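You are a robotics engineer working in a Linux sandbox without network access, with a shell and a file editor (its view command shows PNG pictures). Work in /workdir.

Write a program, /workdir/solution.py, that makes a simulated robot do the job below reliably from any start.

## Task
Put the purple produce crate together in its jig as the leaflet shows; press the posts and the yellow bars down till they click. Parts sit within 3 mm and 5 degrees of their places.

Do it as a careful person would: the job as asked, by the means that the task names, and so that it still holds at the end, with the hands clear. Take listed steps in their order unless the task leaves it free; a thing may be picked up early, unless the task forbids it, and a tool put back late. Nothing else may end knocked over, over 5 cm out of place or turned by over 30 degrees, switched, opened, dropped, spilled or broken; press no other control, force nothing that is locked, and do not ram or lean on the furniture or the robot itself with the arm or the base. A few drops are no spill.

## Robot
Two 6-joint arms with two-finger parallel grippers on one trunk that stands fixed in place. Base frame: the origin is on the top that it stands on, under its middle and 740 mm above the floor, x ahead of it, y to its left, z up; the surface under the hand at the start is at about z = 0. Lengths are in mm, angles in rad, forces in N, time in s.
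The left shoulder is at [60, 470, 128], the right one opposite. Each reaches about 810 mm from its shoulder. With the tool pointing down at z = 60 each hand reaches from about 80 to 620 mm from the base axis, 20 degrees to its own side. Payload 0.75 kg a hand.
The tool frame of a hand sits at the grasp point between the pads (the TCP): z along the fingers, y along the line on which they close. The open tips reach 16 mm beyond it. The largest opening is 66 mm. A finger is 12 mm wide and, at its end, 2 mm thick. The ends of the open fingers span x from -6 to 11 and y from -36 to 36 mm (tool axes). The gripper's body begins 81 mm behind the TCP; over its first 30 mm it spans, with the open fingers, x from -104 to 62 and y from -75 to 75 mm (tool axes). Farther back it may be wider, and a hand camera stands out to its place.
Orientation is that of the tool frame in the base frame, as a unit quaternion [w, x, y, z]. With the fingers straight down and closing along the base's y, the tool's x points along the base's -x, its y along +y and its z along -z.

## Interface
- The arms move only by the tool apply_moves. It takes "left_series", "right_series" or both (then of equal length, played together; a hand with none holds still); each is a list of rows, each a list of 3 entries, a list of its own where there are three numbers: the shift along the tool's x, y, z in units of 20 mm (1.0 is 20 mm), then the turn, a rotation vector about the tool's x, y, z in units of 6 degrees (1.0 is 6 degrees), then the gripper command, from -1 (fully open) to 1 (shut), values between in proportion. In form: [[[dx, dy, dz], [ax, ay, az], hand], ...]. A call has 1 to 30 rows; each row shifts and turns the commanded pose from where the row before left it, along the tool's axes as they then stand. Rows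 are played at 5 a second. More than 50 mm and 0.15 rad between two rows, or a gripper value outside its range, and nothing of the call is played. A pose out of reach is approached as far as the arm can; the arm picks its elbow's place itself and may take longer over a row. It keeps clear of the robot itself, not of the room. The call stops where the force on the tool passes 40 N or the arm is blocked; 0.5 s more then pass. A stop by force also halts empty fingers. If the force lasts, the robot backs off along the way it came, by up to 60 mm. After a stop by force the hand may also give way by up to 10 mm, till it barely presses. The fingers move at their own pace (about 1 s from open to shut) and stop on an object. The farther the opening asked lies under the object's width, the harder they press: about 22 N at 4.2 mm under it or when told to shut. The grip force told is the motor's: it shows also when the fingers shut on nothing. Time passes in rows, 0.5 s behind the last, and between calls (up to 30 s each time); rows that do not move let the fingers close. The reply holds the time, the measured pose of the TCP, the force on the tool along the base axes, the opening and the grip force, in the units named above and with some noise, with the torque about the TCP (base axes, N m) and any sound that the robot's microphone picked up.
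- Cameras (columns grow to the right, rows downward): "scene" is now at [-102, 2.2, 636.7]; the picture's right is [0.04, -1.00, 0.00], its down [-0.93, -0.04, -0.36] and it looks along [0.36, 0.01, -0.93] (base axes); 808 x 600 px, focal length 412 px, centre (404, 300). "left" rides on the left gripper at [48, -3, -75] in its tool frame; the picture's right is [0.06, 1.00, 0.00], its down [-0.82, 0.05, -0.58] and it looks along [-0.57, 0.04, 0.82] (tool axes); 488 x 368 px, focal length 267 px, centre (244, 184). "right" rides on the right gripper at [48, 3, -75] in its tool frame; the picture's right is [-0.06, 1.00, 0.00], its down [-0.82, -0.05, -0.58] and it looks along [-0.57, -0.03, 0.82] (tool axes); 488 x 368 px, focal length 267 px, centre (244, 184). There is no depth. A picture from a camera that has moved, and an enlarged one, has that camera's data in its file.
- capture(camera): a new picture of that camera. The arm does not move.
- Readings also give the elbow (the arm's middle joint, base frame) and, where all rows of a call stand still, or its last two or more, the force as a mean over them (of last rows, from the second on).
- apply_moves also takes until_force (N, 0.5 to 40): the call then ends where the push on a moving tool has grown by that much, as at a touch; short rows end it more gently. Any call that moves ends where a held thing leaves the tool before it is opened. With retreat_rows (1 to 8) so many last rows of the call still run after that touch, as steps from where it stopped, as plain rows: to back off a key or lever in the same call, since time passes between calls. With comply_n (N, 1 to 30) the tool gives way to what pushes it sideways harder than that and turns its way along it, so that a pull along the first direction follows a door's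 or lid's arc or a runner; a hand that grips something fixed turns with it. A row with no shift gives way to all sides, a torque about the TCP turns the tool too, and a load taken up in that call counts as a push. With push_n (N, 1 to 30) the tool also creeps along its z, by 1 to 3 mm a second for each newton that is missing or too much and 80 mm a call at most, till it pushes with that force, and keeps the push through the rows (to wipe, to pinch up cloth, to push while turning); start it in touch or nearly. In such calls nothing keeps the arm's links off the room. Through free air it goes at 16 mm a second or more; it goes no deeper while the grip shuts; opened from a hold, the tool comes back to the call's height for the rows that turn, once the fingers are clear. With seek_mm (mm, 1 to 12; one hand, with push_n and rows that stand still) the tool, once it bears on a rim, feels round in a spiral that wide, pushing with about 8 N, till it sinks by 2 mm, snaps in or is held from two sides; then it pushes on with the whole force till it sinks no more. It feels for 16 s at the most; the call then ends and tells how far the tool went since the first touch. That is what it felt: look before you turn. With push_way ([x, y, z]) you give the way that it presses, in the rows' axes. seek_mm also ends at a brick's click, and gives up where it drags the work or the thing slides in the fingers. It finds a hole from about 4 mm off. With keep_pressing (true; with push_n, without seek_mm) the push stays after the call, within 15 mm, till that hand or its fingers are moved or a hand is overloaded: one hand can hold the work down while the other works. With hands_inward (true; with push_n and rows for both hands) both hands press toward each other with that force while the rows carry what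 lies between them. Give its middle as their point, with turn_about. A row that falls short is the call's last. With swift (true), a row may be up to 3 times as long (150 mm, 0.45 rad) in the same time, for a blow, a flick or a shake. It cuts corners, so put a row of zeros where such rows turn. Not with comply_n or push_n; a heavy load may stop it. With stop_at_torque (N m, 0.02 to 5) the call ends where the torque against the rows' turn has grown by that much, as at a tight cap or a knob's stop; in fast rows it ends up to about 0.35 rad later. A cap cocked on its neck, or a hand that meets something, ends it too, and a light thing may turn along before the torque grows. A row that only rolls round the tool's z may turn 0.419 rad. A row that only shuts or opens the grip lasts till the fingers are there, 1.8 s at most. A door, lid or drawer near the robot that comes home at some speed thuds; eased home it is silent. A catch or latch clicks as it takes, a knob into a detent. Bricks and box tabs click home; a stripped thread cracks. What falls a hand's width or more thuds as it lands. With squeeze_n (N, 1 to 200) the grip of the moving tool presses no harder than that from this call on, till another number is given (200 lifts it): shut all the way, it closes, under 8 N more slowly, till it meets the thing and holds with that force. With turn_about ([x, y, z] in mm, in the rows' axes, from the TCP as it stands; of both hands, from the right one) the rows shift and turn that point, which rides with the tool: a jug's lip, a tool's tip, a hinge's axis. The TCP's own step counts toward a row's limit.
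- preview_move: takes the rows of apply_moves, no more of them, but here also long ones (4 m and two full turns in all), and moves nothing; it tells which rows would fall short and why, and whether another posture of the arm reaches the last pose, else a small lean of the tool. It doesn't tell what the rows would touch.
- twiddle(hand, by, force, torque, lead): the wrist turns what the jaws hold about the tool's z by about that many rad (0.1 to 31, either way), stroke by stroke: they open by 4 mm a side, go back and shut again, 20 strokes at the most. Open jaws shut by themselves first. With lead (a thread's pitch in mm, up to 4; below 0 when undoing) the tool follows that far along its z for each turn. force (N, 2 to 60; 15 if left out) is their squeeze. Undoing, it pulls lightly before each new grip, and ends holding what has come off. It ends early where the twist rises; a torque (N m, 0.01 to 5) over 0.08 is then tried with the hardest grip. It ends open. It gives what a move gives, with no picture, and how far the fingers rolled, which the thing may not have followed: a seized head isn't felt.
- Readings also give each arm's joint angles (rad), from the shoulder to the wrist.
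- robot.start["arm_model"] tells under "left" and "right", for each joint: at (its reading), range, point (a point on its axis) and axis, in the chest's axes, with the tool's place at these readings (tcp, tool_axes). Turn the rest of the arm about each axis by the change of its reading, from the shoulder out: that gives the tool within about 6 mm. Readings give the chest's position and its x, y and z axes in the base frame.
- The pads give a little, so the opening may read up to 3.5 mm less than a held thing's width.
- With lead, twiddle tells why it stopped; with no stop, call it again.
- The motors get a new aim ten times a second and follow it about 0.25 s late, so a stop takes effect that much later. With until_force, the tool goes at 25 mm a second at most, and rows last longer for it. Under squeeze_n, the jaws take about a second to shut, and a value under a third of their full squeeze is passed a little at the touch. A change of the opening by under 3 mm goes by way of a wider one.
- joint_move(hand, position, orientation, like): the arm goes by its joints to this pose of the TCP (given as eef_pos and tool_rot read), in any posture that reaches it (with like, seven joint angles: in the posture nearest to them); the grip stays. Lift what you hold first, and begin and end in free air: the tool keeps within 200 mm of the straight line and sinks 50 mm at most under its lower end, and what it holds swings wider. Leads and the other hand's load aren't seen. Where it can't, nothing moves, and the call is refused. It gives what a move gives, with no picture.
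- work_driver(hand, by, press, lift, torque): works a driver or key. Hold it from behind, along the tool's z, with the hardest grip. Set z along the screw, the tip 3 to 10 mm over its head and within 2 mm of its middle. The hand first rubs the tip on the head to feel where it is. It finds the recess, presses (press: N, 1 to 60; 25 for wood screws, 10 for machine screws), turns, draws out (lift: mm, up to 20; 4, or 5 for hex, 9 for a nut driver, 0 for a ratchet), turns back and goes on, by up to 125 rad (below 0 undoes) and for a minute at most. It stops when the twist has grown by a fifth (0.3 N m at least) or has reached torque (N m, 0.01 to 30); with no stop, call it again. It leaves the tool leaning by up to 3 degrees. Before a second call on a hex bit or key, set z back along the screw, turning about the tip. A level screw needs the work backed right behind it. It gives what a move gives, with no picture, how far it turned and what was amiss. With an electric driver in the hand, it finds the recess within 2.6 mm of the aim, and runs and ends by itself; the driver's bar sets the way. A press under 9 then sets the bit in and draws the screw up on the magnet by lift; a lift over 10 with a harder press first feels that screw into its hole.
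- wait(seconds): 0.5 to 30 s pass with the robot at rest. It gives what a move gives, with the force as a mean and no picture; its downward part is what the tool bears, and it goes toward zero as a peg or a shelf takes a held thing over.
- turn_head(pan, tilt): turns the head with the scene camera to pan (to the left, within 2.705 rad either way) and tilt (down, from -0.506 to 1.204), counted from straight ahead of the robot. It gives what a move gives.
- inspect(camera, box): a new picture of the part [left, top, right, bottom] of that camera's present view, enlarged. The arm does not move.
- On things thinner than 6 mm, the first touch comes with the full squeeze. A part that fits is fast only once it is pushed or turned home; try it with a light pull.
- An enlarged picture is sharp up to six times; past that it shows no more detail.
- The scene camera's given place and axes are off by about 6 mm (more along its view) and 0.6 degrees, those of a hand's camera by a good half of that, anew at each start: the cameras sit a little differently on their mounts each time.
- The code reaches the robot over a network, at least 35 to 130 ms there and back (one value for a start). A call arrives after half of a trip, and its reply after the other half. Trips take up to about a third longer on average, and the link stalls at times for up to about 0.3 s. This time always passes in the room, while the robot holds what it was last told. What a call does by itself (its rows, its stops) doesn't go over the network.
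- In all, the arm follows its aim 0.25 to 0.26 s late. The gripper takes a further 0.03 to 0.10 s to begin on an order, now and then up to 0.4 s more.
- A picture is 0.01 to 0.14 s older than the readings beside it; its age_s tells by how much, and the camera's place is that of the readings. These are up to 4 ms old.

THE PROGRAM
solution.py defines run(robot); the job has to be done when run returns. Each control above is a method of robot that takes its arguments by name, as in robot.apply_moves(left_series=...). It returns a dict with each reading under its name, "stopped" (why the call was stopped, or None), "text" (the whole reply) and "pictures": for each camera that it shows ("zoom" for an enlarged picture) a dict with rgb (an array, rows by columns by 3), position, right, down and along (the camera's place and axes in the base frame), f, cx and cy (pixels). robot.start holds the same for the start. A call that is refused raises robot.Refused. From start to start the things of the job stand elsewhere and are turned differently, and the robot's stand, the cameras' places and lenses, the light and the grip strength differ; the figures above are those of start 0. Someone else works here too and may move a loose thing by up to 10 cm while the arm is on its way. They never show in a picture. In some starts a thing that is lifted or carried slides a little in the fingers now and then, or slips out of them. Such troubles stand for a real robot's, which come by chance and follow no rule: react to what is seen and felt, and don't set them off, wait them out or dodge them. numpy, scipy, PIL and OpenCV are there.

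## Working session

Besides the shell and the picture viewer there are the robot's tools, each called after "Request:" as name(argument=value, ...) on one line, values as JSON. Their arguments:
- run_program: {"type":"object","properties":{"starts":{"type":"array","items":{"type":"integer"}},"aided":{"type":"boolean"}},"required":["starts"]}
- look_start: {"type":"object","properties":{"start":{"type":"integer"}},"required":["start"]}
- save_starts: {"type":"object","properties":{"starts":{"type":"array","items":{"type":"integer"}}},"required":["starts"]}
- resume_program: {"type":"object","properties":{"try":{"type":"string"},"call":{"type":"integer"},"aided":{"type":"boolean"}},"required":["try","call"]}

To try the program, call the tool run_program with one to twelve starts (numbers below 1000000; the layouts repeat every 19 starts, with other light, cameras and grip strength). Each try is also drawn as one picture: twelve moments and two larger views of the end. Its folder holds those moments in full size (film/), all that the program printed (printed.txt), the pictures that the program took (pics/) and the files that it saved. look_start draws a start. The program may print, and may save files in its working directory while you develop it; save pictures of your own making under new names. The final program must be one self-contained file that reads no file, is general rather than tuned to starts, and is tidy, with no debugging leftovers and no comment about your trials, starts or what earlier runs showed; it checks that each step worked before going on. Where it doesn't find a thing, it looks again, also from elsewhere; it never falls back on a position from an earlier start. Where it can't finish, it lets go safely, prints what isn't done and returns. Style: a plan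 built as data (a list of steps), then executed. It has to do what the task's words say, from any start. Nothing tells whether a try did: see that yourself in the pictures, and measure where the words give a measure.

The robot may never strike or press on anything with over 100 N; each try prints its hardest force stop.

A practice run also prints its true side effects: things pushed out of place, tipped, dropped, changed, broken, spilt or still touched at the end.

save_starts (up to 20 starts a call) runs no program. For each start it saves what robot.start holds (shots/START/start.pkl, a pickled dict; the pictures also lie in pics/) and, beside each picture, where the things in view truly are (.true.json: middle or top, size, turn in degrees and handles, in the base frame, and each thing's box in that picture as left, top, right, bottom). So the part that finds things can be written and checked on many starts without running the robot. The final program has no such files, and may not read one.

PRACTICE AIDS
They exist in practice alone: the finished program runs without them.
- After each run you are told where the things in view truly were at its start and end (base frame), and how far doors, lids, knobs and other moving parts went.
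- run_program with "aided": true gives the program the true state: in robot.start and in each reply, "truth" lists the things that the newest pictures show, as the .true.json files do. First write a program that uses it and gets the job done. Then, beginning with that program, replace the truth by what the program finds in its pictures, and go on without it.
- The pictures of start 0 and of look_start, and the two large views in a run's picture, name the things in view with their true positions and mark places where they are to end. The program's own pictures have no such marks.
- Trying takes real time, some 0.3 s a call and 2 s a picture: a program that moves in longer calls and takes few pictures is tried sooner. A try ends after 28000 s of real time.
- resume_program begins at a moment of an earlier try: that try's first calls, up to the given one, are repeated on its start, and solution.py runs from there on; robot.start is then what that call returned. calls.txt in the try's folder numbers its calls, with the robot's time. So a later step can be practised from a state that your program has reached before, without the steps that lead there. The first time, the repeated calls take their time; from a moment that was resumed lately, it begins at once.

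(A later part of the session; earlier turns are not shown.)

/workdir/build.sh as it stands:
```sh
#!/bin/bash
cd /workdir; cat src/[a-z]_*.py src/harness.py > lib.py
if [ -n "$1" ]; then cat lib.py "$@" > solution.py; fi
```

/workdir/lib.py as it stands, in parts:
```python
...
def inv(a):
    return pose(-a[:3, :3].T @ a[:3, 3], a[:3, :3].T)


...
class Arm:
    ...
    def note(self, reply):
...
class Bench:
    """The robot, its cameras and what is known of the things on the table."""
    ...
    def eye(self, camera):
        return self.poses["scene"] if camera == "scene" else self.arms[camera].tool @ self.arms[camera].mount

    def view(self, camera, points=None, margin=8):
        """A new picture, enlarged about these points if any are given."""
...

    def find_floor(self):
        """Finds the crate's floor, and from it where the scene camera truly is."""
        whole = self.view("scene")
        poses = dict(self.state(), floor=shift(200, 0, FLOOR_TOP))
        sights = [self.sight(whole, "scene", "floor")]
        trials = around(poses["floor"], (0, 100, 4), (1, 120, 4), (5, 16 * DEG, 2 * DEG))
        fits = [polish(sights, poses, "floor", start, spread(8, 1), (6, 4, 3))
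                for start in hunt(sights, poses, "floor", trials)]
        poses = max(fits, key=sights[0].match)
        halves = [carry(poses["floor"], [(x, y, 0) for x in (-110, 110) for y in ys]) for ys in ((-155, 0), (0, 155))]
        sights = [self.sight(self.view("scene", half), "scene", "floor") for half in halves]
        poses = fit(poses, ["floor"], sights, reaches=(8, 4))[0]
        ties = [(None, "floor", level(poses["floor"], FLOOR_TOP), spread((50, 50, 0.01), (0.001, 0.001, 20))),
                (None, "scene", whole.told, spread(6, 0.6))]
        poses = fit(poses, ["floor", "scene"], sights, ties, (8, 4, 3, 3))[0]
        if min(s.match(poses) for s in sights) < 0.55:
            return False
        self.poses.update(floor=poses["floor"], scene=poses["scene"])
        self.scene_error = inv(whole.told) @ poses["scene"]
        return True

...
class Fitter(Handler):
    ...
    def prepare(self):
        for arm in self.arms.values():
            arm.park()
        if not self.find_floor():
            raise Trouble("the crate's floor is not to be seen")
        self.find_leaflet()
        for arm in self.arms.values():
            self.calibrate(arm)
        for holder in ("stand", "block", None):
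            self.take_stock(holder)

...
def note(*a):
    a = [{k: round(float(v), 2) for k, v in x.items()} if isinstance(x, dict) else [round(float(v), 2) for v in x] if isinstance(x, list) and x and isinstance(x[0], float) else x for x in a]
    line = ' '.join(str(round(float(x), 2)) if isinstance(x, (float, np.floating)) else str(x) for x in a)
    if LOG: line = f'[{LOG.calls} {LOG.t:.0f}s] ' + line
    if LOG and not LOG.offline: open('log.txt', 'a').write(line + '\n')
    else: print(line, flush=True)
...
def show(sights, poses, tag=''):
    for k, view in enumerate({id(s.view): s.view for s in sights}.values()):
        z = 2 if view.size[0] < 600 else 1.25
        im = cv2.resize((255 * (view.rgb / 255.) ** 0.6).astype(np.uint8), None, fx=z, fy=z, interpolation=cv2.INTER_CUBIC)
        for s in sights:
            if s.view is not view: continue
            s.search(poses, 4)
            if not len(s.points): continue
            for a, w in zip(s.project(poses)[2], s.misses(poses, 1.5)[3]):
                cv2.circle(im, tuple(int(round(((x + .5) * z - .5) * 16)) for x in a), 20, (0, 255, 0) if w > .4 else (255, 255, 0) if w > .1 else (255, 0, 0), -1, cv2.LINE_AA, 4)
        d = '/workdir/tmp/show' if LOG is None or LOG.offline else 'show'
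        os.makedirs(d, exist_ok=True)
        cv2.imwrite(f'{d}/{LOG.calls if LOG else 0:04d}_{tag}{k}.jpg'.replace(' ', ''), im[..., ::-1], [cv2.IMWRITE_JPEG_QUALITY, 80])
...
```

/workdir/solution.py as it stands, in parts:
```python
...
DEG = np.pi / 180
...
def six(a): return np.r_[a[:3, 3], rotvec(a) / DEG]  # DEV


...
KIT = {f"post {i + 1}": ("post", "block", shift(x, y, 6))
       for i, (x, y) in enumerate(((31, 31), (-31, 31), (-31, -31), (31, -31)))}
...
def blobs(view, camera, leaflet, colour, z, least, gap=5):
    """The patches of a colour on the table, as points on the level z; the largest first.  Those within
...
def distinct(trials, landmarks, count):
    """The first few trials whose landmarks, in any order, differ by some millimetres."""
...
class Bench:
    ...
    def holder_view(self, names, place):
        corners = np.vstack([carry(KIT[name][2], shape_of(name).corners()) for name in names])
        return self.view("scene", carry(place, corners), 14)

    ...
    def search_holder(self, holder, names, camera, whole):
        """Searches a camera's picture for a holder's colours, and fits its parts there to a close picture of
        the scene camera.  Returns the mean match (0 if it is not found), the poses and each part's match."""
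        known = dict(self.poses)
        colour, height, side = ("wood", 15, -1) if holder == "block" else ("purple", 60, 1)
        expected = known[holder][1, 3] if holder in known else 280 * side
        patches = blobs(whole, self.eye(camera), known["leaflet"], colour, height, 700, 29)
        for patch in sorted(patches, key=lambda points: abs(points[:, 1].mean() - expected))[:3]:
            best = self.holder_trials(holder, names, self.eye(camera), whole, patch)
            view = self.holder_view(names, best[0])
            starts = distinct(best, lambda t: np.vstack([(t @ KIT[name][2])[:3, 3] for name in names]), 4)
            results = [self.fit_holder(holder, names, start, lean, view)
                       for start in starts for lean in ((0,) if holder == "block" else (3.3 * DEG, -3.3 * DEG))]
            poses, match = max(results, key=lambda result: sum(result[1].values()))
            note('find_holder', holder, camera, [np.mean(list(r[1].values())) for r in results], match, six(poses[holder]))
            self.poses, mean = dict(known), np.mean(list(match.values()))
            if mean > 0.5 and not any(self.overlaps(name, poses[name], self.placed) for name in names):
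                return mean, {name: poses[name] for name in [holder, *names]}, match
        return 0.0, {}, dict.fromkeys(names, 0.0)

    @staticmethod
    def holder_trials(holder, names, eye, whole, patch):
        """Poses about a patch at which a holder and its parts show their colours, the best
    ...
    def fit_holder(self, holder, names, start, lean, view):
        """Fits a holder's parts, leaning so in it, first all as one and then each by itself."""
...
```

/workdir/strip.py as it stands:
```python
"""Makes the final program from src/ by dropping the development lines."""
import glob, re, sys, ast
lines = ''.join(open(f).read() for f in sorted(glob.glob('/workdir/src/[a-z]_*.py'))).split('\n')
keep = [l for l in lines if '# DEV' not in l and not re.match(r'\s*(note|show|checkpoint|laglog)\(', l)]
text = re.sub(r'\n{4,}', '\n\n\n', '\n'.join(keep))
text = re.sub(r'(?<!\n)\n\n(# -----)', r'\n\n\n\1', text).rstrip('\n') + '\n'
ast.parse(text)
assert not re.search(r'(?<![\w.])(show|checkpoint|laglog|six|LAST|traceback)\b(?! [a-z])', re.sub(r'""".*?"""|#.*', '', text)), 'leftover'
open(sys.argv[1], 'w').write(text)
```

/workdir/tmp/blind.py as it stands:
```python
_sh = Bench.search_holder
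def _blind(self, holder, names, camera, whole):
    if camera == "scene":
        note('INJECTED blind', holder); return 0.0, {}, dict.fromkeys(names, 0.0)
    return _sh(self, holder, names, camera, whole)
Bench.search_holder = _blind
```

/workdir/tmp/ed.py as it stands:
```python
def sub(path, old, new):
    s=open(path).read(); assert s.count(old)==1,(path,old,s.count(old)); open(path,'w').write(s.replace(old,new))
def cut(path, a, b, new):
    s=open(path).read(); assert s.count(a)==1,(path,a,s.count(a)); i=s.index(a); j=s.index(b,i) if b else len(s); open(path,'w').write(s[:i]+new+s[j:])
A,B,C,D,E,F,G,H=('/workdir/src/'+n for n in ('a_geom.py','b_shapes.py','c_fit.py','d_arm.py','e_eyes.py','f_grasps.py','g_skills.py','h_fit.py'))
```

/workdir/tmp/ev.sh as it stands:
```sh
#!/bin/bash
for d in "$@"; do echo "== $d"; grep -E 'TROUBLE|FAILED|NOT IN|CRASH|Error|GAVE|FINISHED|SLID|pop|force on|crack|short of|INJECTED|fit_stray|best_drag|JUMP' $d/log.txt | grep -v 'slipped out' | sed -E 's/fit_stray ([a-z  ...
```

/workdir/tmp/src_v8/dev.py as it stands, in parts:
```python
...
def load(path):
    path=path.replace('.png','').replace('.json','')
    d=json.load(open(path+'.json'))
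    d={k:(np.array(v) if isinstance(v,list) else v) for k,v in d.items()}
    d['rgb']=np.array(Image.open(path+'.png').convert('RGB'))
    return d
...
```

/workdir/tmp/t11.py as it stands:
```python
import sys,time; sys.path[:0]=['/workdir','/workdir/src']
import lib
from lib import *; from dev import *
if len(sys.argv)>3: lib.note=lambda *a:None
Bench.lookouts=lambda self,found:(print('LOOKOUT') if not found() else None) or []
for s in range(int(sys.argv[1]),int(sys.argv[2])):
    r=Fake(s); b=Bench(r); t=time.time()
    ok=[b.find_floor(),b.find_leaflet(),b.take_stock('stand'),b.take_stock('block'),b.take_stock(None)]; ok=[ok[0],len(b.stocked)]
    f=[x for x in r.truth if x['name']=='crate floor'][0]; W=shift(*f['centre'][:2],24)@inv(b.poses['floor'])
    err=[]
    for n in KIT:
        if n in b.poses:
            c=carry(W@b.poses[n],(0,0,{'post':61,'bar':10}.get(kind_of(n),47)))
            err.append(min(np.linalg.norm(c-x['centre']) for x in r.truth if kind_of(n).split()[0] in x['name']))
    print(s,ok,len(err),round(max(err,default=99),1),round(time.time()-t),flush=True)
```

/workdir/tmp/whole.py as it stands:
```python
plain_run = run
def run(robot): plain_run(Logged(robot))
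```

```bash
cd /workdir && grep -n "scene_error" src/*.py; python3 - <<'EOF'
import pickle
for s in (0,5,1003,1050,1077,1090):
    d=pickle.load(open(f'shots/{s}/start.pkl','rb'))
    if s==0: print(list(d.keys()))
    print(s,[d[k] for k in d if 'head' in k])
EOF
cat src/f_grasps.py
```

```text
src/e_eyes.py:27:        self.scene_error = np.eye(4)
src/e_eyes.py:94:        self.scene_error = inv(whole.told) @ poses["scene"]
['stopped', 'text', 'time', 'left_eef_pos', 'left_tool_rot', 'left_wrist_force', 'left_torque', 'left_opening', 'left_finger_force', 'left_joint angles', 'left_elbow', 'right_eef_pos', 'right_tool_rot', 'right_wrist_force', 'right_torque', 'right_opening', 'right_finger_force', 'right_joint angles', 'right_elbow', 'chest position', 'chest axes', 'head pan, tilt', 'pictures', 'arm_model']
0 [[0.038, 1.201]]
5 [[-0.016, 1.187]]
1003 [[-0.007, 1.117]]
1050 [[0.075, 1.201]]
1077 [[-0.141, 1.028]]
1090 [[0.169, 1.131]]


# ---------------------------------------------------------------- grasps

# A way to hold a part: the tool's pose in the part's frame, the width between the pads, the
# opening on the way there, a cost, and by how much the fingertips are to bear on the part.
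Grasp = namedtuple("Grasp", "hand width opening cost press", defaults=[0.0, 0.0])

WIDTH = {"post": 24, "long wall": 10, "short wall": 10, "bar": 28}
FOOT_RADIUS = 112.0  # an arm's foot reaches out this far above the table
PASSING, RESTING = 6.0, 6.0  # the cost of handing a part over, and of putting it down for a new grasp


@cache
def grasps(kind):
    """The grasps from above, by which a part can be fitted.  A tilt leans the
    hand away from its camera's side, so that the camera looks more steeply down."""
    if kind == "post":
        ways = [(0, height, tilt, (height - 60) / 7) for height in (60, 74, 86) for tilt in (0, 15, -15)]
    else:
        far = 45 if kind == "short wall" else 60
        heights = {tilt: 2.5 + abs(tilt) / 15 if kind == "bar" else WALL_HEIGHT - 25 * np.cos(tilt * DEG)
                   for tilt in (0, 8, -8, 16, -16, 26, -26, 36, 45)}
        ways = [(along, height, tilt, (along / 25) ** 2)
                for along in range(-far, far + 1, 15) for tilt, height in heights.items()]
    found = [Grasp(shift(along, 0, height) @ turn(y=tilt * DEG) @ DOWN @ shift(z=-16),
                   WIDTH[kind], WIDTH[kind] + 19, cost + (tilt / 30) ** 2) for along, height, tilt, cost in ways]
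    if "wall" in kind:  # shallow and narrow, for walls that lean toward each other in their stand
        found += [Grasp(shift(z=11) @ grasp.hand, grasp.width, grasp.width + 9, grasp.cost + 8)
                  for grasp in found if grasp.cost < 1]
    return found


@cache
def pinches(kind):
    """Grasps from all sides, for a part that has fallen or is badly held."""
    shape, found = SHAPES[kind], []
    half, skin = shape.boxes[0, 1, 0], shape.skin(3)

    def add(point, across, along, width, cost, press=0.0):
        hand = pose(point, np.column_stack([np.cross(across, along), across, along])) @ shift(z=-16)
        lever = np.linalg.norm(np.cross(point - shape.middle(), across))
        if hand_shape(width + 1.5).distance(carry(inv(hand), skin)) > -0.3:
            cost += (lever / (25 if press else 45)) ** 2
            found.append(Grasp(hand, width, width + (17 if kind == "post" else 14), cost, press))

    if kind == "post":
        spots = [((0, 0, z), Y, 24) for z in range(18, 100, 14)]
    elif kind == "bar":
        spots = [((x, 0, 6), Y, 28) for x in range(-75, 76, 25)]
        spots += [((x, 0, width / 2), s * Z, width)
                  for x, width in ((0, 20), (30, 20), (-30, 20), (58, 12), (-58, 12)) for s in (1, -1)]
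    else:
        places = np.linspace(22 - half, half - 22, int(half / 30) * 2 + 1)
        spots = [((x, 0, z), Y, width) for x in places for z, width in ((85, 10), (10, 4))]
        spots += [((s * (half - 10), 0, z), Y, 4) for s in (1, -1) for z in (35, 58)]
        for x in places:  # a wall that lies flat offers only the sides of its rail
            for s in (1, -1):
                add(np.array((x, 2, 85)), s * Z, -Y, 18, 3, 2.5)
    for point, across, width in spots:
        for angle in range(0, 360, 15):
            along = rot(across * angle * DEG) @ X
            for depth, cost in ((8, 0), (3, 1), (-3, 5))[:2 + (kind == "post")]:
                add(point + depth * along, across, along, width, cost + 2 * (width < 10))
    return found


def likenesses(kind):
    """The turns that leave a part looking the same."""
    return [turn(z=k * np.pi / 2) for k in range(0, 4, 1 if kind == "post" else 2)]


def tilt_of(grasp):
    """How far the hand leans from above the part; a half turn if the pads are not on its sides."""
    return lean_of(grasp.hand @ DOWN) if abs(grasp.hand[2, 1]) < 0.2 else np.pi


def firm(kind, grasp):
    """Whether a part that is held so can be steered and pressed into its place."""
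    x, y, z = carry(grasp.hand, (0, 0, 16))
    low, high, far, tilt = {"post": (35, 97, 14, 22), "bar": (-1, 9, 66, 50),
                            "long wall": (45, 88, 85, 50), "short wall": (45, 88, 52, 50)}[kind]
    return grasp.width > WIDTH[kind] - 4 and low < z < high and np.hypot(x, y) < far and tilt_of(grasp) < tilt * DEG


def partners(kind, held, options):
    """Those grasps that a second hand can take while one holds the part, the cheapest first,
    each with the turn of the part for which it is meant."""
    holder = hand_shape(held.opening)
    for grasp in sorted(options, key=lambda option: option.cost):
        for like in likenesses(kind):
            beside = inv(held.hand) @ like @ grasp.hand
            if 35 * DEG < lean_of(beside) < 150 * DEG:
                gap = min(holder.distance(carry(beside @ shift(z=-back), hand_skin(grasp.opening))) for back in (0, 40))
                if gap > 12:
                    yield grasp._replace(cost=grasp.cost + (max(28 - gap, 0) / 10) ** 2), like


def way_up(part, grasp):
    """The way (part's frame) by which a hand comes to this grasp: along
    the part's sides, and as nearly from above as may be."""
    across = grasp.hand[:3, 1]
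    up = -grasp.hand[:3, 2] if grasp.press else part[2, :3] - across * (part[2, :3] @ across)
    return up / np.linalg.norm(up)


def standoff(kind, grasp, way):
    """How far the hand must draw back this way (part's frame) for its fingertips to be clear of the part."""
    return np.clip(((SHAPES[kind].corners() - carry(grasp.hand, (0, 0, 16))) @ way).max(), 30, 65) + 22


class Planner(Bench):
    """Weighs grasps against each other, for reach and for room."""

    def gaps(self, points, name):
        """The gaps between these points and all things near them but the one named."""
        x, y, z = points.T
        gaps = [pole_distance(points) - np.where(z < 25, 45, 28)]
        for arm in self.arms.values():
            foot = arm.chain.points[0]
            gaps.append(np.maximum(np.hypot(x - foot[0], y - foot[1]) - np.where(z < 105, FOOT_RADIUS, 50), z - 168))
        gaps += [shape_of(other).distances(carry(inv(self.poses[other]), points))
                 for other in [*KIT, "block", "stand", "leaflet"] if other in self.poses and other != name]
        return np.concatenate(gaps)

    def gap(self, points, name):
        return min(self.gaps(points, name).min(), 30)

    def crowding(self, name, tool, opening):
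        """How bad it is for an open hand to be at this pose.  Only the fingertips may come close to the ground."""
        skin = hand_skin(opening)
        points = carry(tool, skin)
        gaps = self.gaps(points, name)
        ground = GROUND.distance(carry(inv(self.poses["floor"]), points - np.clip((10 - skin[:, 2:]) / 8, 0, 12) * Z))
        tight = (max(12 - gaps.min(), 0) / 5) ** 2 + 3 * max(4 - gaps.min(), 0)
        return tight + np.maximum(1 - gaps, 0).sum() + 4 * max(-ground, 0)

    def cost(self, arm, name, part, grasp):
        """How bad it is to hold a part so at this pose, and at carrying height over it."""
        tool = part @ grasp.hand
        if lean_of(tool @ DOWN) > 68 * DEG:
            return np.inf
        strain = max(arm.strain(tool), arm.strain(lifted(name, part) @ grasp.hand))
        return strain if strain == np.inf else strain + self.crowding(name, tool, grasp.opening)

    def best_turn(self, arm, name, part, grasp, watched=False):
        """The cheapest of a part's like poses, with its cost.  Where the scene camera
        is to watch, the hand's bulky side had better point away from it."""
        options = [part @ like for like in likenesses(kind_of(name))]
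        costs = [self.cost(arm, name, p, grasp) + watched * 0.5 * (1 + (p @ grasp.hand)[0, 0]) for p in options]
        return options[int(np.argmin(costs))], min(costs)

    def taking(self, arm, name, grasp):
        """The cost of taking a part by this grasp, and the turn of the part for which the grasp is meant.
        A post that lies askew may be gripped as if it lay square: it rolls over as the fingers shut."""
        part, kind, skews, options = self.poses[name], kind_of(name), [0.0], []
        if kind == "post" and lean_of(part) > 45 * DEG:
            skew = wrap(np.arctan2(part[2, 1], part[2, 0]), np.pi / 2)
            skews += [skew] * int(abs(skew) > 8 * DEG)
        for like, skew in product(likenesses(kind), skews):
            turned = part @ like @ turn(z=skew)
            tool, cost = turned @ grasp.hand, self.cost(arm, name, turned, grasp) + abs(skew) / (8 * DEG)
            if cost < np.inf and lean_of(part) > 12 * DEG:
                cost += self.crowding(name, turned @ pose(35 * way_up(turned, grasp)) @ grasp.hand, grasp.opening) / 2
            cost += 20 * sum(apart(tool, old, 60) < 20 for old in self.failed)
            options.append((cost, like @ turn(z=skew)))
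        return min(options, key=by_first)

    def relay(self, kind):
        """Where both hands reach a part: a post on the floor, a bar across the long walls."""
        y = np.clip(-self.poses["floor"][1, 3], -50, 50)
        return shift(-SOCKET_X, y) if kind == "post" else shift(0, y, WALL_HEIGHT)

    def fitting(self, arm, name, grasp, place):
        """The cost of fitting a part that is held so.  Each arm keeps to its own side and the middle."""
        if arm.sign * place[1, 3] < -50 or not firm(kind_of(name), grasp):
            return np.inf
        return self.best_turn(arm, name, self.poses["floor"] @ place, grasp)[1]

    def resting(self, arm, name, grasp):
        """The cost of putting down a part that is held so, for a new grasp."""
        if "wall" in name or tilt_of(grasp) > 50 * DEG:
            return np.inf
        return RESTING + self.best_turn(arm, name, self.poses["floor"] @ self.relay(kind_of(name)), grasp)[1]

    def meeting(self, giver, name, held, hand, least):
        """The cost and the part's pose at which two hands best meet on it, both leaning inward."""
        up, across = -held[:3, 2] - hand[:3, 2], giver.sign * (hand[:3, 2] - held[:3, 2])
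        up, across = up / np.linalg.norm(up), across / np.linalg.norm(across)
        between = inv(pose((held + hand)[:3, 3] / 2, np.column_stack([np.cross(across, up), across, up])))
        points = np.vstack([shape_of(name).corners(), carry(held, hand_skin(30)), carry(hand, hand_skin(30))])
        turns = lattice((0, 20, -20), (0, 30, -30), (0, 30, -30, 60, -60))
        best = None
        for cost, (x, y, z) in sorted(zip(np.sum((turns / (25, 35, 55)) ** 2, 1), map(tuple, turns * DEG))):
            if cost >= least:
                break
            part = shift(215) @ turn(z=z) @ turn(x=x) @ turn(y=y) @ between
            part = shift(z=CARRY[kind_of(name)] - carry(part, points)[:, 2].min()) @ part
            for arm, tool in ((giver, held), (giver.other, hand), (giver.other, hand @ shift(z=-80))):
                cost += arm.strain(part @ tool) / (1 if arm is giver else 2) if cost < least else 0
            if cost < least and self.gap(carry(part, points), name) > 15:
                least, best = cost, part
        return (np.inf if best is None else least), best

    def passing(self, giver, name, held, place, least=60.0):
        """The best way to hand a part over: the cost, the other hand's grasp, the turn of the part
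        for which that is meant, and the part's pose meanwhile."""
        kind, taker, best = kind_of(name), giver.other, (np.inf, None, None, None)
        for options, extra in ((grasps, PASSING), (pinches, 4 * PASSING)):
            for grasp, like in partners(kind, held, [grasp for grasp in options(kind) if grasp.cost + extra < least]):
                if grasp.cost + extra >= least + 3:
                    break
                onward = min(self.fitting(taker, name, grasp, place), self.resting(taker, name, grasp))
                if onward > 2 * PASSING and grasp.cost + extra + 2 * PASSING < least:
                    following = next(partners(kind, grasp, grasps(kind)), None)
                    onward = min(onward, 2 * PASSING + following[0].cost) if following else onward
                cost = grasp.cost + extra + onward
                if cost < least:
                    effort, part = self.meeting(giver, name, held.hand, like @ grasp.hand, least - cost)
                    if part is not None:
                        least, best = cost + effort, (cost + effort, grasp, like, part)
        return best

    def best_way(self, names, place):
        """The part, the arm and the grasp with which to begin on a place, or None."""
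        self.state()
        least, best, takings = 150.0, None, []
        for name in names:
            kind = kind_of(name)
            options = [(grasp.cost, grasp) for grasp in grasps(kind)] if lean_of(self.poses[name]) < 12 * DEG else []
            if name not in self.stocked:
                options += [(grasp.cost + 4 * bool(options), grasp) for grasp in pinches(kind)]
            takings += [(cost, name, arm, grasp) for cost, grasp in options for arm in self.arms.values()]
        indirect = []
        for cost, name, arm, grasp in sorted(takings, key=by_first):
            if cost < least:
                cost += self.taking(arm, name, grasp)[0]
            if cost < least:
                indirect.append((cost - grasp.cost / 2, name, arm, grasp))
                cost += min(self.fitting(arm, name, grasp, place), self.resting(arm, name, grasp))
            if cost < least:
                least, best = cost, (name, arm, grasp)
        for cost, name, arm, grasp in sorted(indirect, key=by_first)[:60]:
            if cost + PASSING + 1 < least:
                cost += self.passing(arm, name, grasp, place, min(least - cost, 4 * PASSING))[0]
                if cost < least:
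                    least, best = cost, (name, arm, grasp)
        if best: note('best_way', best[0], best[1].side, least, self.taking(best[1], best[0], best[2])[0], six(best[2].hand @ shift(z=16) @ DOWN), best[2].width)  # DEV
        return best

    def roomiest(self, name):
        """Where a hemmed-in part had better lie, flat on the same ground, for a hand to get at it.
        Returns some shifts of its middle, each with its cost and the part's pose."""
        shape, kind = shape_of(name), kind_of(name)
        middle, size = carry(self.poses[name], shape.middle()), np.ptp(shape.corners(), axis=0)
        core = shape.middle() + (shape.skin(4) - shape.middle()) * np.maximum(1 - 12 / size, 0.8)
        flat = self.at_rest(name, self.poses[name], middle + 1000 * Z, {"post": (0, 1), "bar": (1, 2)}.get(kind, [1]))
        holds = [(grasp, flat @ like @ grasp.hand) for grasp in pinches(kind) for like in likenesses(kind)]
        holds = [(grasp, tool) for grasp, tool in holds if lean_of(tool @ DOWN) < 5 * DEG]
        holds = sorted(holds, key=lambda hold: hold[0].cost)[:12]
        options = []
        for way in (way for way in lattice(range(-72, 73, 9), range(-72, 73, 9), [0]) if np.linalg.norm(way) > 15):
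            points = carry(pose(way) @ flat, core)
            cost = np.linalg.norm(way) / 12 + 0.4 * np.sum(self.gaps(points, name) < 0.5)
            same_ground = self.over_floor(middle + way) == self.over_floor(middle)
            if cost < 30 and same_ground and GROUND.distance(carry(inv(self.poses["floor"]), points)) > -0.5:
                cost += min(grasp.cost + self.crowding(name, pose(way) @ tool, grasp.opening) for grasp, tool in holds)
                options.append((cost, way, pose(way) @ flat))
        return sorted(options, key=by_first)[:12]

    def best_drag(self, name, least):
        """How to drag a hemmed-in part, if that costs less than `least`: the arm, the pose
        at which its shut fingertips touch the part, the shift and the part's pose after it."""
        part, shape, best = self.poses[name], shape_of(name), None
        eye = carry(part, shape.middle()) + 1000 * Z
        asides = lattice(range(-36, 37, 9), range(-36, 37, 9), [0])
        rays = asides - 1000 * Z
        hits = [entry(carry(inv(part), eye), (rays + margin) @ part[:3, :3], shape.boxes)
                for margin in (0 * X, 6 * X, -6 * X, 6 * Y, -6 * Y)]
        spots = [(np.linalg.norm(aside) / 12, eye + ray * hit)
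                 for aside, ray, hit, last in zip(asides, rays, np.min(hits, 0), np.max(hits, 0)) if last < 2]
        options = [(cost + lever, way, after, spot)
                   for cost, way, after in self.roomiest(name) for lever, spot in spots]
        for cost, way, after, spot in sorted(options, key=by_first)[:150]:
            for yaw, arm in product(range(0, 360, 45), self.arms.values()) if cost < least else ():
                tool = pose(spot) @ turn(z=yaw_of(self.poses["floor"]) + yaw * DEG) @ DOWN @ shift(z=-16)
                sunk = min(carry(after, shape.corners())[:, 2].max() - spot[2], 0) * Z
                total = cost + arm.strain(tool)
                for share in (0, 1, 0.5):
                    total += self.crowding(name, pose(share * (way + sunk)) @ tool, 0) / 2 if total < least else 0
                if total < least:
                    least, best = total, (arm, tool, way, after)
        if best: note('best_drag', best[0].side, least, six(best[1] @ shift(z=16) @ DOWN), best[2])  # DEV
        return best
```

```bash
cd /workdir && cat > tmp/e92.py <<'EOF'
import sys; sys.path.insert(0,'/workdir/tmp')
from ed import *
sub(E,'''        self.scene_error = np.eye(4)
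        self.poses = {"scene": self.lens["scene"].told}
''','''        self.poses = {}
''')
sub(E,'''        self.scene_error = inv(whole.told) @ poses["scene"]
''','')
sub(E,'''    def find_floor(self):
        """Finds the crate's floor, and from it where the scene camera truly is."""
        whole = self.view("scene")
''','''    def find_floor(self, pan=None):
        """Finds the crate's floor, and from it where the scene camera truly is.  With a pan, the head turns first."""
        if pan is not None:
            self.robot.turn_head(pan=pan, tilt=1.2)
        whole = self.view("scene")
        self.poses["scene"] = whole.told
''')
sub(H,'''        if not self.find_floor():
''','''        if not any(self.find_floor(pan) for pan in (None, 0.0, 0.2, -0.2)):
''')
EOF
python3 tmp/e92.py && cat >> tmp/blind.py <<'EOF'
_ff = Bench.find_floor
def _nofloor(self, pan=None):
    if not pan:
        note('INJECTED no floor', pan); return False
    return _ff(self, pan)
Bench.find_floor = _nofloor
EOF
./build.sh tmp/blind.py tmp/whole.py && python3 tmp/t11.py 1000 1002 q
```

```text
1000 [True, 10] 10 1.2 7
1001 [True, 10] 10 1.8 7
```

Request:
run_program(starts=[201,205,207])

```text
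start 201: the program ran to its end; ended at 941 s after 499 calls; force stops 0; side effects: none; picture: runs/040_start201/film.png
truly, at the start (base frame, mm): long crate wall middle [231.0, 382.0, 55.0], turned 29.0 degrees; long crate wall middle [253.0, 343.0, 55.0], turned 29.0 degrees; short crate wall middle [274.0, 305.0, 55.0], turned 29.0 degrees; short crate wall middle [295.0, 266.0, 55.0], turned 29.0 degrees; corner post middle [211.0, -297.0, 67.0], turned -63.0 degrees; corner post middle [266.0, -269.0, 67.0], turned -63.0 degrees; corner post middle [239.0, -352.0, 67.0], turned -63.0 degrees; corner post middle [294.0, -324.0, 67.0], turned -63.0 degrees; stacking bar middle [14.0, -216.0, 10.0], turned -23.0 degrees; stacking bar middle [128.0, -320.0, 10.0], turned -12.0 degrees; leaflet middle [454.0, -66.0, 133.0], turned -95.0 degrees; crate floor middle [199.0, 0.0, 14.0], turned -90.0 degrees; post block middle [252.0, -310.0, 10.0], turned -63.0 degrees; wall stand middle [262.0, 326.0, 15.0], turned -61.0 degrees
truly, at the end (base frame, mm): long crate wall middle [124.0, 0.0, 71.0], turned 90.0 degrees; long crate wall middle [273.0, -1.0, 71.0], turned -90.0 degrees; short crate wall middle [198.0, -116.0, 71.0], turned 0.0 degrees; short crate wall middle [198.0, 114.0, 71.0], turned 0.0 degrees; corner post middle [123.0, -115.0, 71.0], turned -91.0 degrees; corner post middle [273.0, -116.0, 71.0], turned -90.0 degrees; corner post middle [124.0, 115.0, 71.0], turned -1.0 degrees; corner post middle [274.0, 114.0, 71.0], turned 90.0 degrees; stacking bar middle [199.0, 114.0, 129.0], turned 90.0 degrees; stacking bar middle [198.0, -116.0, 129.0], turned -90.0 degrees; wall stand middle [262.0, 326.0, 15.0], turned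 -61.0 degrees; post block middle [252.0, -310.0, 10.0], turned -63.0 degrees; leaflet middle [454.0, -66.0, 133.0], turned -95.0 degrees
The crate is together.

start 205: the program ran to its end; ended at 993 s after 519 calls; force stops 0; side effects: none; picture: runs/040_start205/film.png
truly, at the start (base frame, mm): long crate wall middle [297.0, 355.0, 55.0], turned -7.0 degrees; long crate wall middle [292.0, 311.0, 55.0], turned -7.0 degrees; short crate wall middle [287.0, 268.0, 55.0], turned -7.0 degrees; short crate wall middle [281.0, 224.0, 55.0], turned -7.0 degrees; corner post middle [280.0, -275.0, 67.0], turned -70.0 degrees; corner post middle [338.0, -254.0, 67.0], turned -70.0 degrees; corner post middle [301.0, -334.0, 67.0], turned -70.0 degrees; corner post middle [359.0, -313.0, 67.0], turned -70.0 degrees; stacking bar middle [3.0, -268.0, 10.0], turned 7.0 degrees; stacking bar middle [211.0, -326.0, 10.0], turned -9.0 degrees; leaflet middle [520.0, 75.0, 133.0], turned -91.0 degrees; post block middle [320.0, -294.0, 10.0], turned -70.0 degrees; crate floor middle [199.0, 0.0, 14.0], turned -90.0 degrees; wall stand middle [289.0, 292.0, 15.0], turned -97.0 degrees
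truly, at the end (base frame, mm): long crate wall middle [124.0, 0.0, 71.0], turned -90.0 degrees; long crate wall middle [274.0, -1.0, 71.0], turned -90.0 degrees; short crate wall middle [199.0, -115.0, 71.0], turned 0.0 degrees; short crate wall middle [199.0, 115.0, 71.0], turned 0.0 degrees; corner post middle [124.0, -115.0, 71.0], turned -91.0 degrees; corner post middle [274.0, -115.0, 71.0], turned -90.0 degrees; corner post middle [125.0, 115.0, 71.0], turned -1.0 degrees; corner post middle [275.0, 115.0, 71.0], turned 89.0 degrees; stacking bar middle [200.0, 115.0, 129.0], turned 90.0 degrees; stacking bar middle [199.0, -115.0, 129.0], turned -91.0 degrees; wall stand middle [289.0, 292.0, 15.0], turned -97.0 degrees; post block middle [318.0, -294.0, 10.0], turned -70.0 degrees; leaflet middle [520.0, 75.0, 133.0], turned -91.0 degrees
The crate is together.

start 207: the program ran to its end; ended at 866 s after 494 calls; force stops 0; side effects: none; picture: runs/040_start207/film.png
truly, at the start (base frame, mm): long crate wall middle [198.0, 336.0, 55.0], turned 9.0 degrees; long crate wall middle [205.0, 292.0, 55.0], turned 9.0 degrees; short crate wall middle [213.0, 249.0, 55.0], turned 9.0 degrees; short crate wall middle [220.0, 205.0, 55.0], turned 9.0 degrees; corner post middle [230.0, -262.0, 67.0], turned -88.0 degrees; corner post middle [292.0, -259.0, 67.0], turned -88.0 degrees; corner post middle [232.0, -324.0, 67.0], turned -88.0 degrees; corner post middle [294.0, -321.0, 67.0], turned -88.0 degrees; stacking bar middle [45.0, -265.0, 10.0], turned -5.0 degrees; stacking bar middle [148.0, -276.0, 10.0], turned 20.0 degrees; leaflet middle [472.0, 65.0, 133.0], turned -91.0 degrees; crate floor middle [199.0, 0.0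, 14.0], turned -90.0 degrees; post block middle [262.0, -291.0, 10.0], turned -88.0 degrees; wall stand middle [209.0, 273.0, 15.0], turned -81.0 degrees
truly, at the end (base frame, mm): long crate wall middle [125.0, 0.0, 71.0], turned -90.0 degrees; long crate wall middle [274.0, 0.0, 71.0], turned -90.0 degrees; short crate wall middle [199.0, -115.0, 71.0], turned 0.0 degrees; short crate wall middle [200.0, 114.0, 71.0], turned 0.0 degrees; corner post middle [274.0, -116.0, 71.0], turned 179.0 degrees; corner post middle [275.0, 114.0, 71.0], turned 90.0 degrees; corner post middle [124.0, -115.0, 71.0], turned -91.0 degrees; corner post middle [125.0, 115.0, 71.0], turned 89.0 degrees; stacking bar middle [200.0, 115.0, 129.0], turned -90.0 degrees; stacking bar middle [199.0, -115.0, 129.0], turned -90.0 degrees; post block middle [262.0, -291.0, 10.0], turned -88.0 degrees; wall stand middle [209.0, 273.0, 15.0], turned -81.0 degrees; leaflet middle [472.0, 65.0, 133.0], turned -91.0 degrees
The crate is together.
```

```bash
cd /workdir && for d in runs/040*; do echo == $d; grep -E 'find_holder|NOT IN' $d/log.txt | sed -E "s/'(short wall|long wall|post) [0-9]': //g" | cut -c1-160; done; tmp/ev.sh runs/040* | grep -v JUMP; cp -r src tmp/src_v9; python3 strip.py solution.py; wc -l solution.py; awk 'length>120' solution.py; grep -n -E 'note\(|show\(|DEV|checkpoint|laglog|traceback|open\(' solution.py; python3 -m pyflakes solution.py 2>&1 | head; sed -n 1,40p solution.py
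```

```text
== runs/040_start201
[36 74s] find_holder stand right [0.15, 0.16, 0.37, 0.45, 0.14, 0.15, 0.2, 0.45] {0.79, 0.52, 0.43, 0.06} [ 249.35  275.62   -0.     -0.     -0.   -150.04]
[37 74s] find_holder stand right [0.08, 0.12, 0.11, 0.13, 0.07, 0.07, 0.09, 0.07] {0.2, 0.1, 0.0, 0.22} [ 417.01  -51.89    0.      0.      0.   -167.77]
[41 94s] find_holder stand left [0.13, 0.1, 0.26, 0.22, 0.21, 0.17, 0.14, 0.15] {0.34, 0.39, 0.32, 0.0} [228.22 301.05   0.    -0.     0.    30.71]
[42 94s] find_holder stand left [0.71, 0.48, 0.71, 0.48, 0.71, 0.55, 0.71, 0.64] {0.93, 0.97, 0.95, 0.0} [261.68 334.01  -0.     0.    -0.    30.26]
[49 122s] find_holder stand left [0.87, 0.67, 0.87, 0.67, 0.87, 0.67, 0.87, 0.67] {0.92, 0.85, 0.9, 0.81} [261.65 333.7   -0.02  -0.     0.    29.99]
[54 133s] find_holder block left [0.84, 0.26, 0.17, 0.33] {0.88, 0.85, 0.78, 0.85} [ 261.83 -303.17    0.04    0.      0.    -62.29]
== runs/040_start205
[33 63s] find_holder stand left [0.03, 0.04, 0.04, 0.08, 0.0, 0.03, 0.11, 0.09] {0.0, 0.15, 0.14, 0.17} [452.03 121.59   0.    -0.    -0.   -21.89]
[37 76s] find_holder stand right [0.17, 0.18, 0.58, 0.22, 0.18, 0.18, 0.18, 0.18] {0.25, 0.82, 0.44, 0.8} [279.66 247.13  -0.03  -0.     0.01  -7.  ]
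[41 92s] find_holder stand left [0.29, 0.34, 0.6, 0.6, 0.25, 0.29, 0.25, 0.26] {0.82, 0.81, 0.78, 0.0} [286.63 287.83  -0.     0.    -0.    -6.99]
[48 117s] find_holder stand left [0.79, 0.78, 0.79, 0.78, 0.79, 0.78, 0.79, 0.78] {0.83, 0.82, 0.78, 0.74} [285.12 290.95  -0.05   0.     0.01  -6.93]
[53 130s] find_holder block left [0.18, 0.29, 0.16, 0.19] {0.32, 0.34, 0.27, 0.24} [ 306.58 -282.64   -0.     -0.      0.    109.7 ]
[58 142s] find_holder block right [0.13, 0.13, 0.11, 0.13] {0.11, 0.19, 0.14, 0.1} [257.8  218.76   0.     0.     0.   -48.76]
[62 155s] find_holder block left [0.08, 0.15, 0.11, 0.12] {0.0, 0.14, 0.14, 0.3} [271.48 274.23  -0.     0.     0.    30.41]
[66 168s] find_holder block right [0.43, 0.43, 0.43, 0.43] {0.82, 0.0, 0.1, 0.79} [ 311.25 -295.84   -0.     -0.      0.    109.26]
[67 168s] find_holder block right [0.12, 0.11, 0.1, 0.14] {0.17, 0.12, 0.14, 0.13} [233.37 212.26  -0.    -0.    -0.    -4.62]
[71 180s] find_holder block left [0.12, 0.12, 0.12, 0.14] {0.13, 0.16, 0.14, 0.14} [300.55 327.07  -0.     0.     0.    83.67]
[75 188s] find_holder block right [0.77, 0.77, 0.77, 0.26] {0.8, 0.74, 0.72, 0.81} [ 311.32 -295.86    0.     -0.      0.    -70.52]
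== runs/040_start207
[33 61s] find_holder stand left [0.19, 0.18, 0.08, 0.23, 0.26, 0.24, 0.27, 0.2] {0.13, 0.43, 0.51, 0.0} [402.01  69.72  -0.     0.    -0.   -98.15]
[37 74s] find_holder stand right [0.2, 0.29, 0.84, 0.82, 0.59, 0.59, 0.14, 0.15] {0.88, 0.84, 0.85, 0.8} [212.53 270.13  -0.04  -0.     0.     9.26]
[42 89s] find_holder block left [0.26, 0.22, 0.2, 0.83] {0.85, 0.84, 0.74, 0.88} [ 264.26 -294.9    -0.02    0.     -0.    -87.77]
== runs/040_start201
[4 14s] INJECTED no floor None
[4 14s] INJECTED no floor 0.0
[30 58s] INJECTED blind stand
[51 128s] INJECTED blind block
[499 938s] FINISHED
== runs/040_start205
[4 13s] INJECTED no floor None
[4 13s] INJECTED no floor 0.0
[30 58s] INJECTED blind stand
[50 124s] INJECTED blind block
[340 657s] SLID short wall 1 0.74 0.81 [-0.72 -0.97 0.79 -1.01 -0.2 0.14]
[519 991s] FINISHED
== runs/040_start207
[4 14s] INJECTED no floor None
[4 14s] INJECTED no floor 0.0
[30 56s] INJECTED blind stand
[39 84s] INJECTED blind block
[494 865s] FINISHED
2304 solution.py
828:        self.note(start)
842:    def note(self, reply):
954:            arm.note(reply)
python3.13: No module named pyflakes
"""Puts the produce crate together: four posts, four walls, two stacking bars.

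Lengths are in mm and poses are 4 x 4 matrices.  The arms are soft and their
readings are off by degrees, so every part is measured in the pictures by
fitting its edges, and the hand is steered until the part is over its place.
"""
from collections import namedtuple
from functools import cache, lru_cache
from itertools import product

import cv2
import numpy as np
from scipy.spatial.transform import Rotation

DEG = np.pi / 180


# ---------------------------------------------------------------- poses

def rot(vector):
    return cv2.Rodrigues(np.asarray(vector, float))[0]


def rotvec(matrix):
    return Rotation.from_matrix(matrix[:3, :3]).as_rotvec()


def pose(position=(0, 0, 0), axes=None):
    out = np.eye(4)
    out[:3, 3] = position
    if axes is not None:
        out[:3, :3] = axes
    return out


def shift(x=0.0, y=0.0, z=0.0):
    return pose((x, y, z))


def turn(x=0.0, y=0.0, z=0.0):
```

```bash
cd /workdir && cat > tmp/e93.py <<'EOF'
import sys; sys.path.insert(0,'/workdir/tmp')
from ed import *
sub(E,'''        patches = blobs(whole, self.eye(camera), known["leaflet"], colour, height, 700, 29)
        for patch in sorted(patches, key=lambda points: abs(points[:, 1].mean() - expected))[:3]:
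            best = self.holder_trials(holder, names, self.eye(camera), whole, patch)
            view = self.holder_view(names, best[0])
            starts = distinct(best, lambda t: np.vstack([(t @ KIT[name][2])[:3, 3] for name in names]), 4)
            results = [self.fit_holder(holder, names, start, lean, view)
                       for start in starts for lean in ((0,) if holder == "block" else (3.3 * DEG, -3.3 * DEG))]
            poses, match = max(results, key=lambda result: sum(result[1].values()))
            note('find_holder', holder, camera, [np.mean(list(r[1].values())) for r in results], match, six(poses[holder]))
''','''        patches = blobs(whole, self.eye(camera), known["leaflet"], colour, height, 700, 29)

        def best_fit(starts):
            view = self.holder_view(names, starts[0])
            results = [self.fit_holder(holder, names, start, lean, view)
                       for start in starts for lean in ((0,) if holder == "block" else (3.3 * DEG, -3.3 * DEG))]
            return max(results, key=lambda result: sum(result[1].values()))

        for patch in sorted(patches, key=lambda points: abs(points[:, 1].mean() - expected))[:3]:
            trials = self.holder_trials(holder, names, self.eye(camera), whole, patch)
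            poses, match = best_fit(distinct(trials, lambda t: np.array([t @ KIT[n][2][:, 3] for n in names]), 4))
            if min(match.values()) < 0.4 and max(match.values()) > 0.6:  # some may have been out of the picture
                poses, match = best_fit([poses[holder]])
            note('find_holder', holder, camera, match, six(poses[holder]))
''')
EOF
python3 tmp/e93.py && ./build.sh tmp/whole.py && (python3 tmp/t11.py 1000 1006 q > tmp/o1.txt 2>&1 & python3 tmp/t11.py 1006 1012 q > tmp/o2.txt 2>&1; wait); cat tmp/o1.txt tmp/o2.txt; python3 strip.py solution.py; wc -l solution.py; awk 'length>120' solution.py; python3 -c "import ast;ast.parse(open('solution.py').read())"; sed -n 40,125p solution.py; grep -n '#' solution.py | grep -v -- '-----' | cut -c1-170
```

```text
1000 [True, 10] 10 1.2 7
1001 [True, 10] 10 1.8 7
1002 [True, 10] 10 1.9 6
1003 [True, 10] 10 2.2 8
1004 [True, 10] 10 1.2 7
1005 [True, 10] 10 2.0 7
1006 [True, 10] 10 1.3 6
1007 [True, 10] 10 1.5 8
1008 [True, 10] 10 1.9 6
1009 [True, 10] 10 2.4 8
1010 [True, 10] 10 1.9 7
1011 [True, 10] 10 1.3 7
2309 solution.py
def turn(x=0.0, y=0.0, z=0.0):
    return pose(axes=rot((x, y, z)))


def inv(a):
    return pose(-a[:3, :3].T @ a[:3, 3], a[:3, :3].T)


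def carry(a, points):
    return np.asarray(points, float) @ a[:3, :3].T + a[:3, 3]


def nudge(a, step):
    """The pose after a shift and a turn along its own axes."""
    return a @ pose(step[:3], rot(step[3:]))


def moves(steps):
    """Poses for many rows of shift and turn."""
    out = np.tile(np.eye(4), (len(steps), 1, 1))
    out[:, :3, :3] = Rotation.from_rotvec(steps[:, 3:]).as_matrix()
    out[:, :3, 3] = steps[:, :3]
    return out


def offset(a, b):
    """The shift and turn, along a's axes, that lead from a to b."""
    d = inv(a) @ b
    return np.r_[d[:3, 3], rotvec(d)]


def apart(a, b, lever=0):
    """How far two poses are apart; a turn counts by how far it swings this lever."""
    return np.linalg.norm(offset(a, b) * (1, 1, 1, lever, lever, lever))


def yaw_of(a):
    return np.arctan2(a[1, 0] - a[0, 1], a[0, 0] + a[1, 1])


def lean_of(a):
    return np.arccos(np.clip(a[2, 2], -1, 1))


def level(a, z):
    return shift(a[0, 3], a[1, 3], z) @ turn(z=yaw_of(a))


def lattice(xs, ys, zs):
    return np.array([(x, y, z) for x in xs for y in ys for z in zs], float)


def by_first(item):
    return item[0]


def wrap(angle, period=2 * np.pi):
    return (angle + period / 2) % period - period / 2


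# ---------------------------------------------------------------- shapes of the parts

NONE = (0.0, 0.0, 0.0)
X, Y, Z = np.eye(3)

FLOOR_TOP = 24.0
SOCKET_X, SOCKET_Y, SOCKET_DEPTH = 75.0, 115.0, 14.0
POST_SHOULDER = 108.0
WALL_HEIGHT = 94.0
BAR_THICKNESS = 12.0


def edge(start, end, dark=NONE, facing=NONE, also=NONE, bulge=NONE):
    """A straight edge.  `dark` points to its darker side, if that is known.  It
    counts only for an eye on the side `facing` (and `also`).  A rounded edge is
    given by its axis and by `bulge`, its radius pointing outward."""
    return start, end, dark, facing, also, bulge


def outline(start, end, one, other, radius=0.0):
    """The edge between two faces with these normals, when only one of them is seen."""
    one, other = np.array(one, float), np.array(other, float)
    inset, bulge = radius * (one + other), radius * (one + other) / np.sqrt(2)
    return [edge(start - inset, end - inset, NONE, s * one, -s * other, bulge) for s in (1, -1)]


299:GROUND = Shape(boxes=[((-95, -135, -24), (95, 135, 0)),  # the crate's floor
300:                      ((-101, -141, -24), (101, 141, -8)), ((-109, -149, -24), (109, 149, -20)),  # its jig
301:                      ((-900, -900, -200), (900, 900, -24))])  # the table
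308:# The kit: each part's kind, the holder that it comes in, and its place there.
339:CLEAR = 146.0  # nothing on the table is this high, the leaflet aside
340:CARRY = {"post": 180, "long wall": 170, "short wall": 170, "bar": 185}  # height of a carried part's underside
423:        self.runs = np.eye(3)[np.abs(self.ways).argmax(1)]  # the axis along which each point's edge runs
763:EMPTY = 0.5  # fingers that have shut to less than this hold nothing
821:    SLACK = np.array([0.012, 0.026, 0.028, 0.006, 0.016, 0.016])  # spans the joints' friction, rad
831:        self.load, self.hold = None, np.eye(4)  # the part in the fingers and its pose there
832:        self.setbacks = 0  # how often something has gone wrong with this hold
833:        # Errors of the joints' zeros, of the tool's place on the wrist and of the shoulder's place.
838:        self.trim = np.zeros((2, 6))  # what this arm's joints add to the usual lag, falling and rising
840:    # -- what the readings and the pictures say
935:    # -- moving
1109:SURE = 0.6  # a match at which the search for a stray part ends
1111:# Points of a part at which its colour shows while it stands in its holder.
1116:# Where a hand goes to look down on the table: x, y and the turn of its view toward the middle.
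1119:# The outcome of a fit: all poses, the covariance of each hand that looked, and how well each thing matches.
1132:        self.stocked = set(KIT)  # still in their holders or, the bars, as they were laid out
1133:        self.haunts = {name: [] for name in KIT}  # the places that each part was taken from or carried to
1134:        self.failed = []  # poses of the tool at which taking a part was begun and not finished
1135:        self.placed = {}  # each part of the crate with its pose on the floor
1136:        self.before = None  # the latest picture of the table with all parts accounted for
1177:    # -- the floor and the hands
1319:    # -- the loose parts
1365:            if min(match.values()) < 0.4 and max(match.values()) > 0.6:  # some may have been out of the picture
1410:            if holder == "stand" and sight.match(poses) < 0.7:  # a wall may have slid or tipped over in its slot
1547:# A way to hold a part: the tool's pose in the part's frame, the width between the pads, the
1548:# opening on the way there, a cost, and by how much the fingertips are to bear on the part.
1552:FOOT_RADIUS = 112.0  # an arm's foot reaches out this far above the table
1553:PASSING, RESTING = 6.0, 6.0  # the cost of handing a part over, and of putting it down for a new grasp
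1570:    if "wall" in kind:  # shallow and narrow, for walls that lean toward each other in their stand
1599:        for x in places:  # a wall that lies flat offers only the sides of its rail
1839:# What the cameras are to show of a part on its way down.
1845:GENTLE = 18.0  # the force, in N, at which a hand stops on its way to a part
1851:    # -- taking
1873:        if arm.opening > grasp.width + 1:  # held by its edges, it has not rolled over
1955:    # -- carrying
2132:    # -- seating: each returns whether the part went home
2222:    # -- when something has gone wrong
2262:# The leaflet's steps; a part's place is given on the crate's floor, which comes lying in its jig.
```

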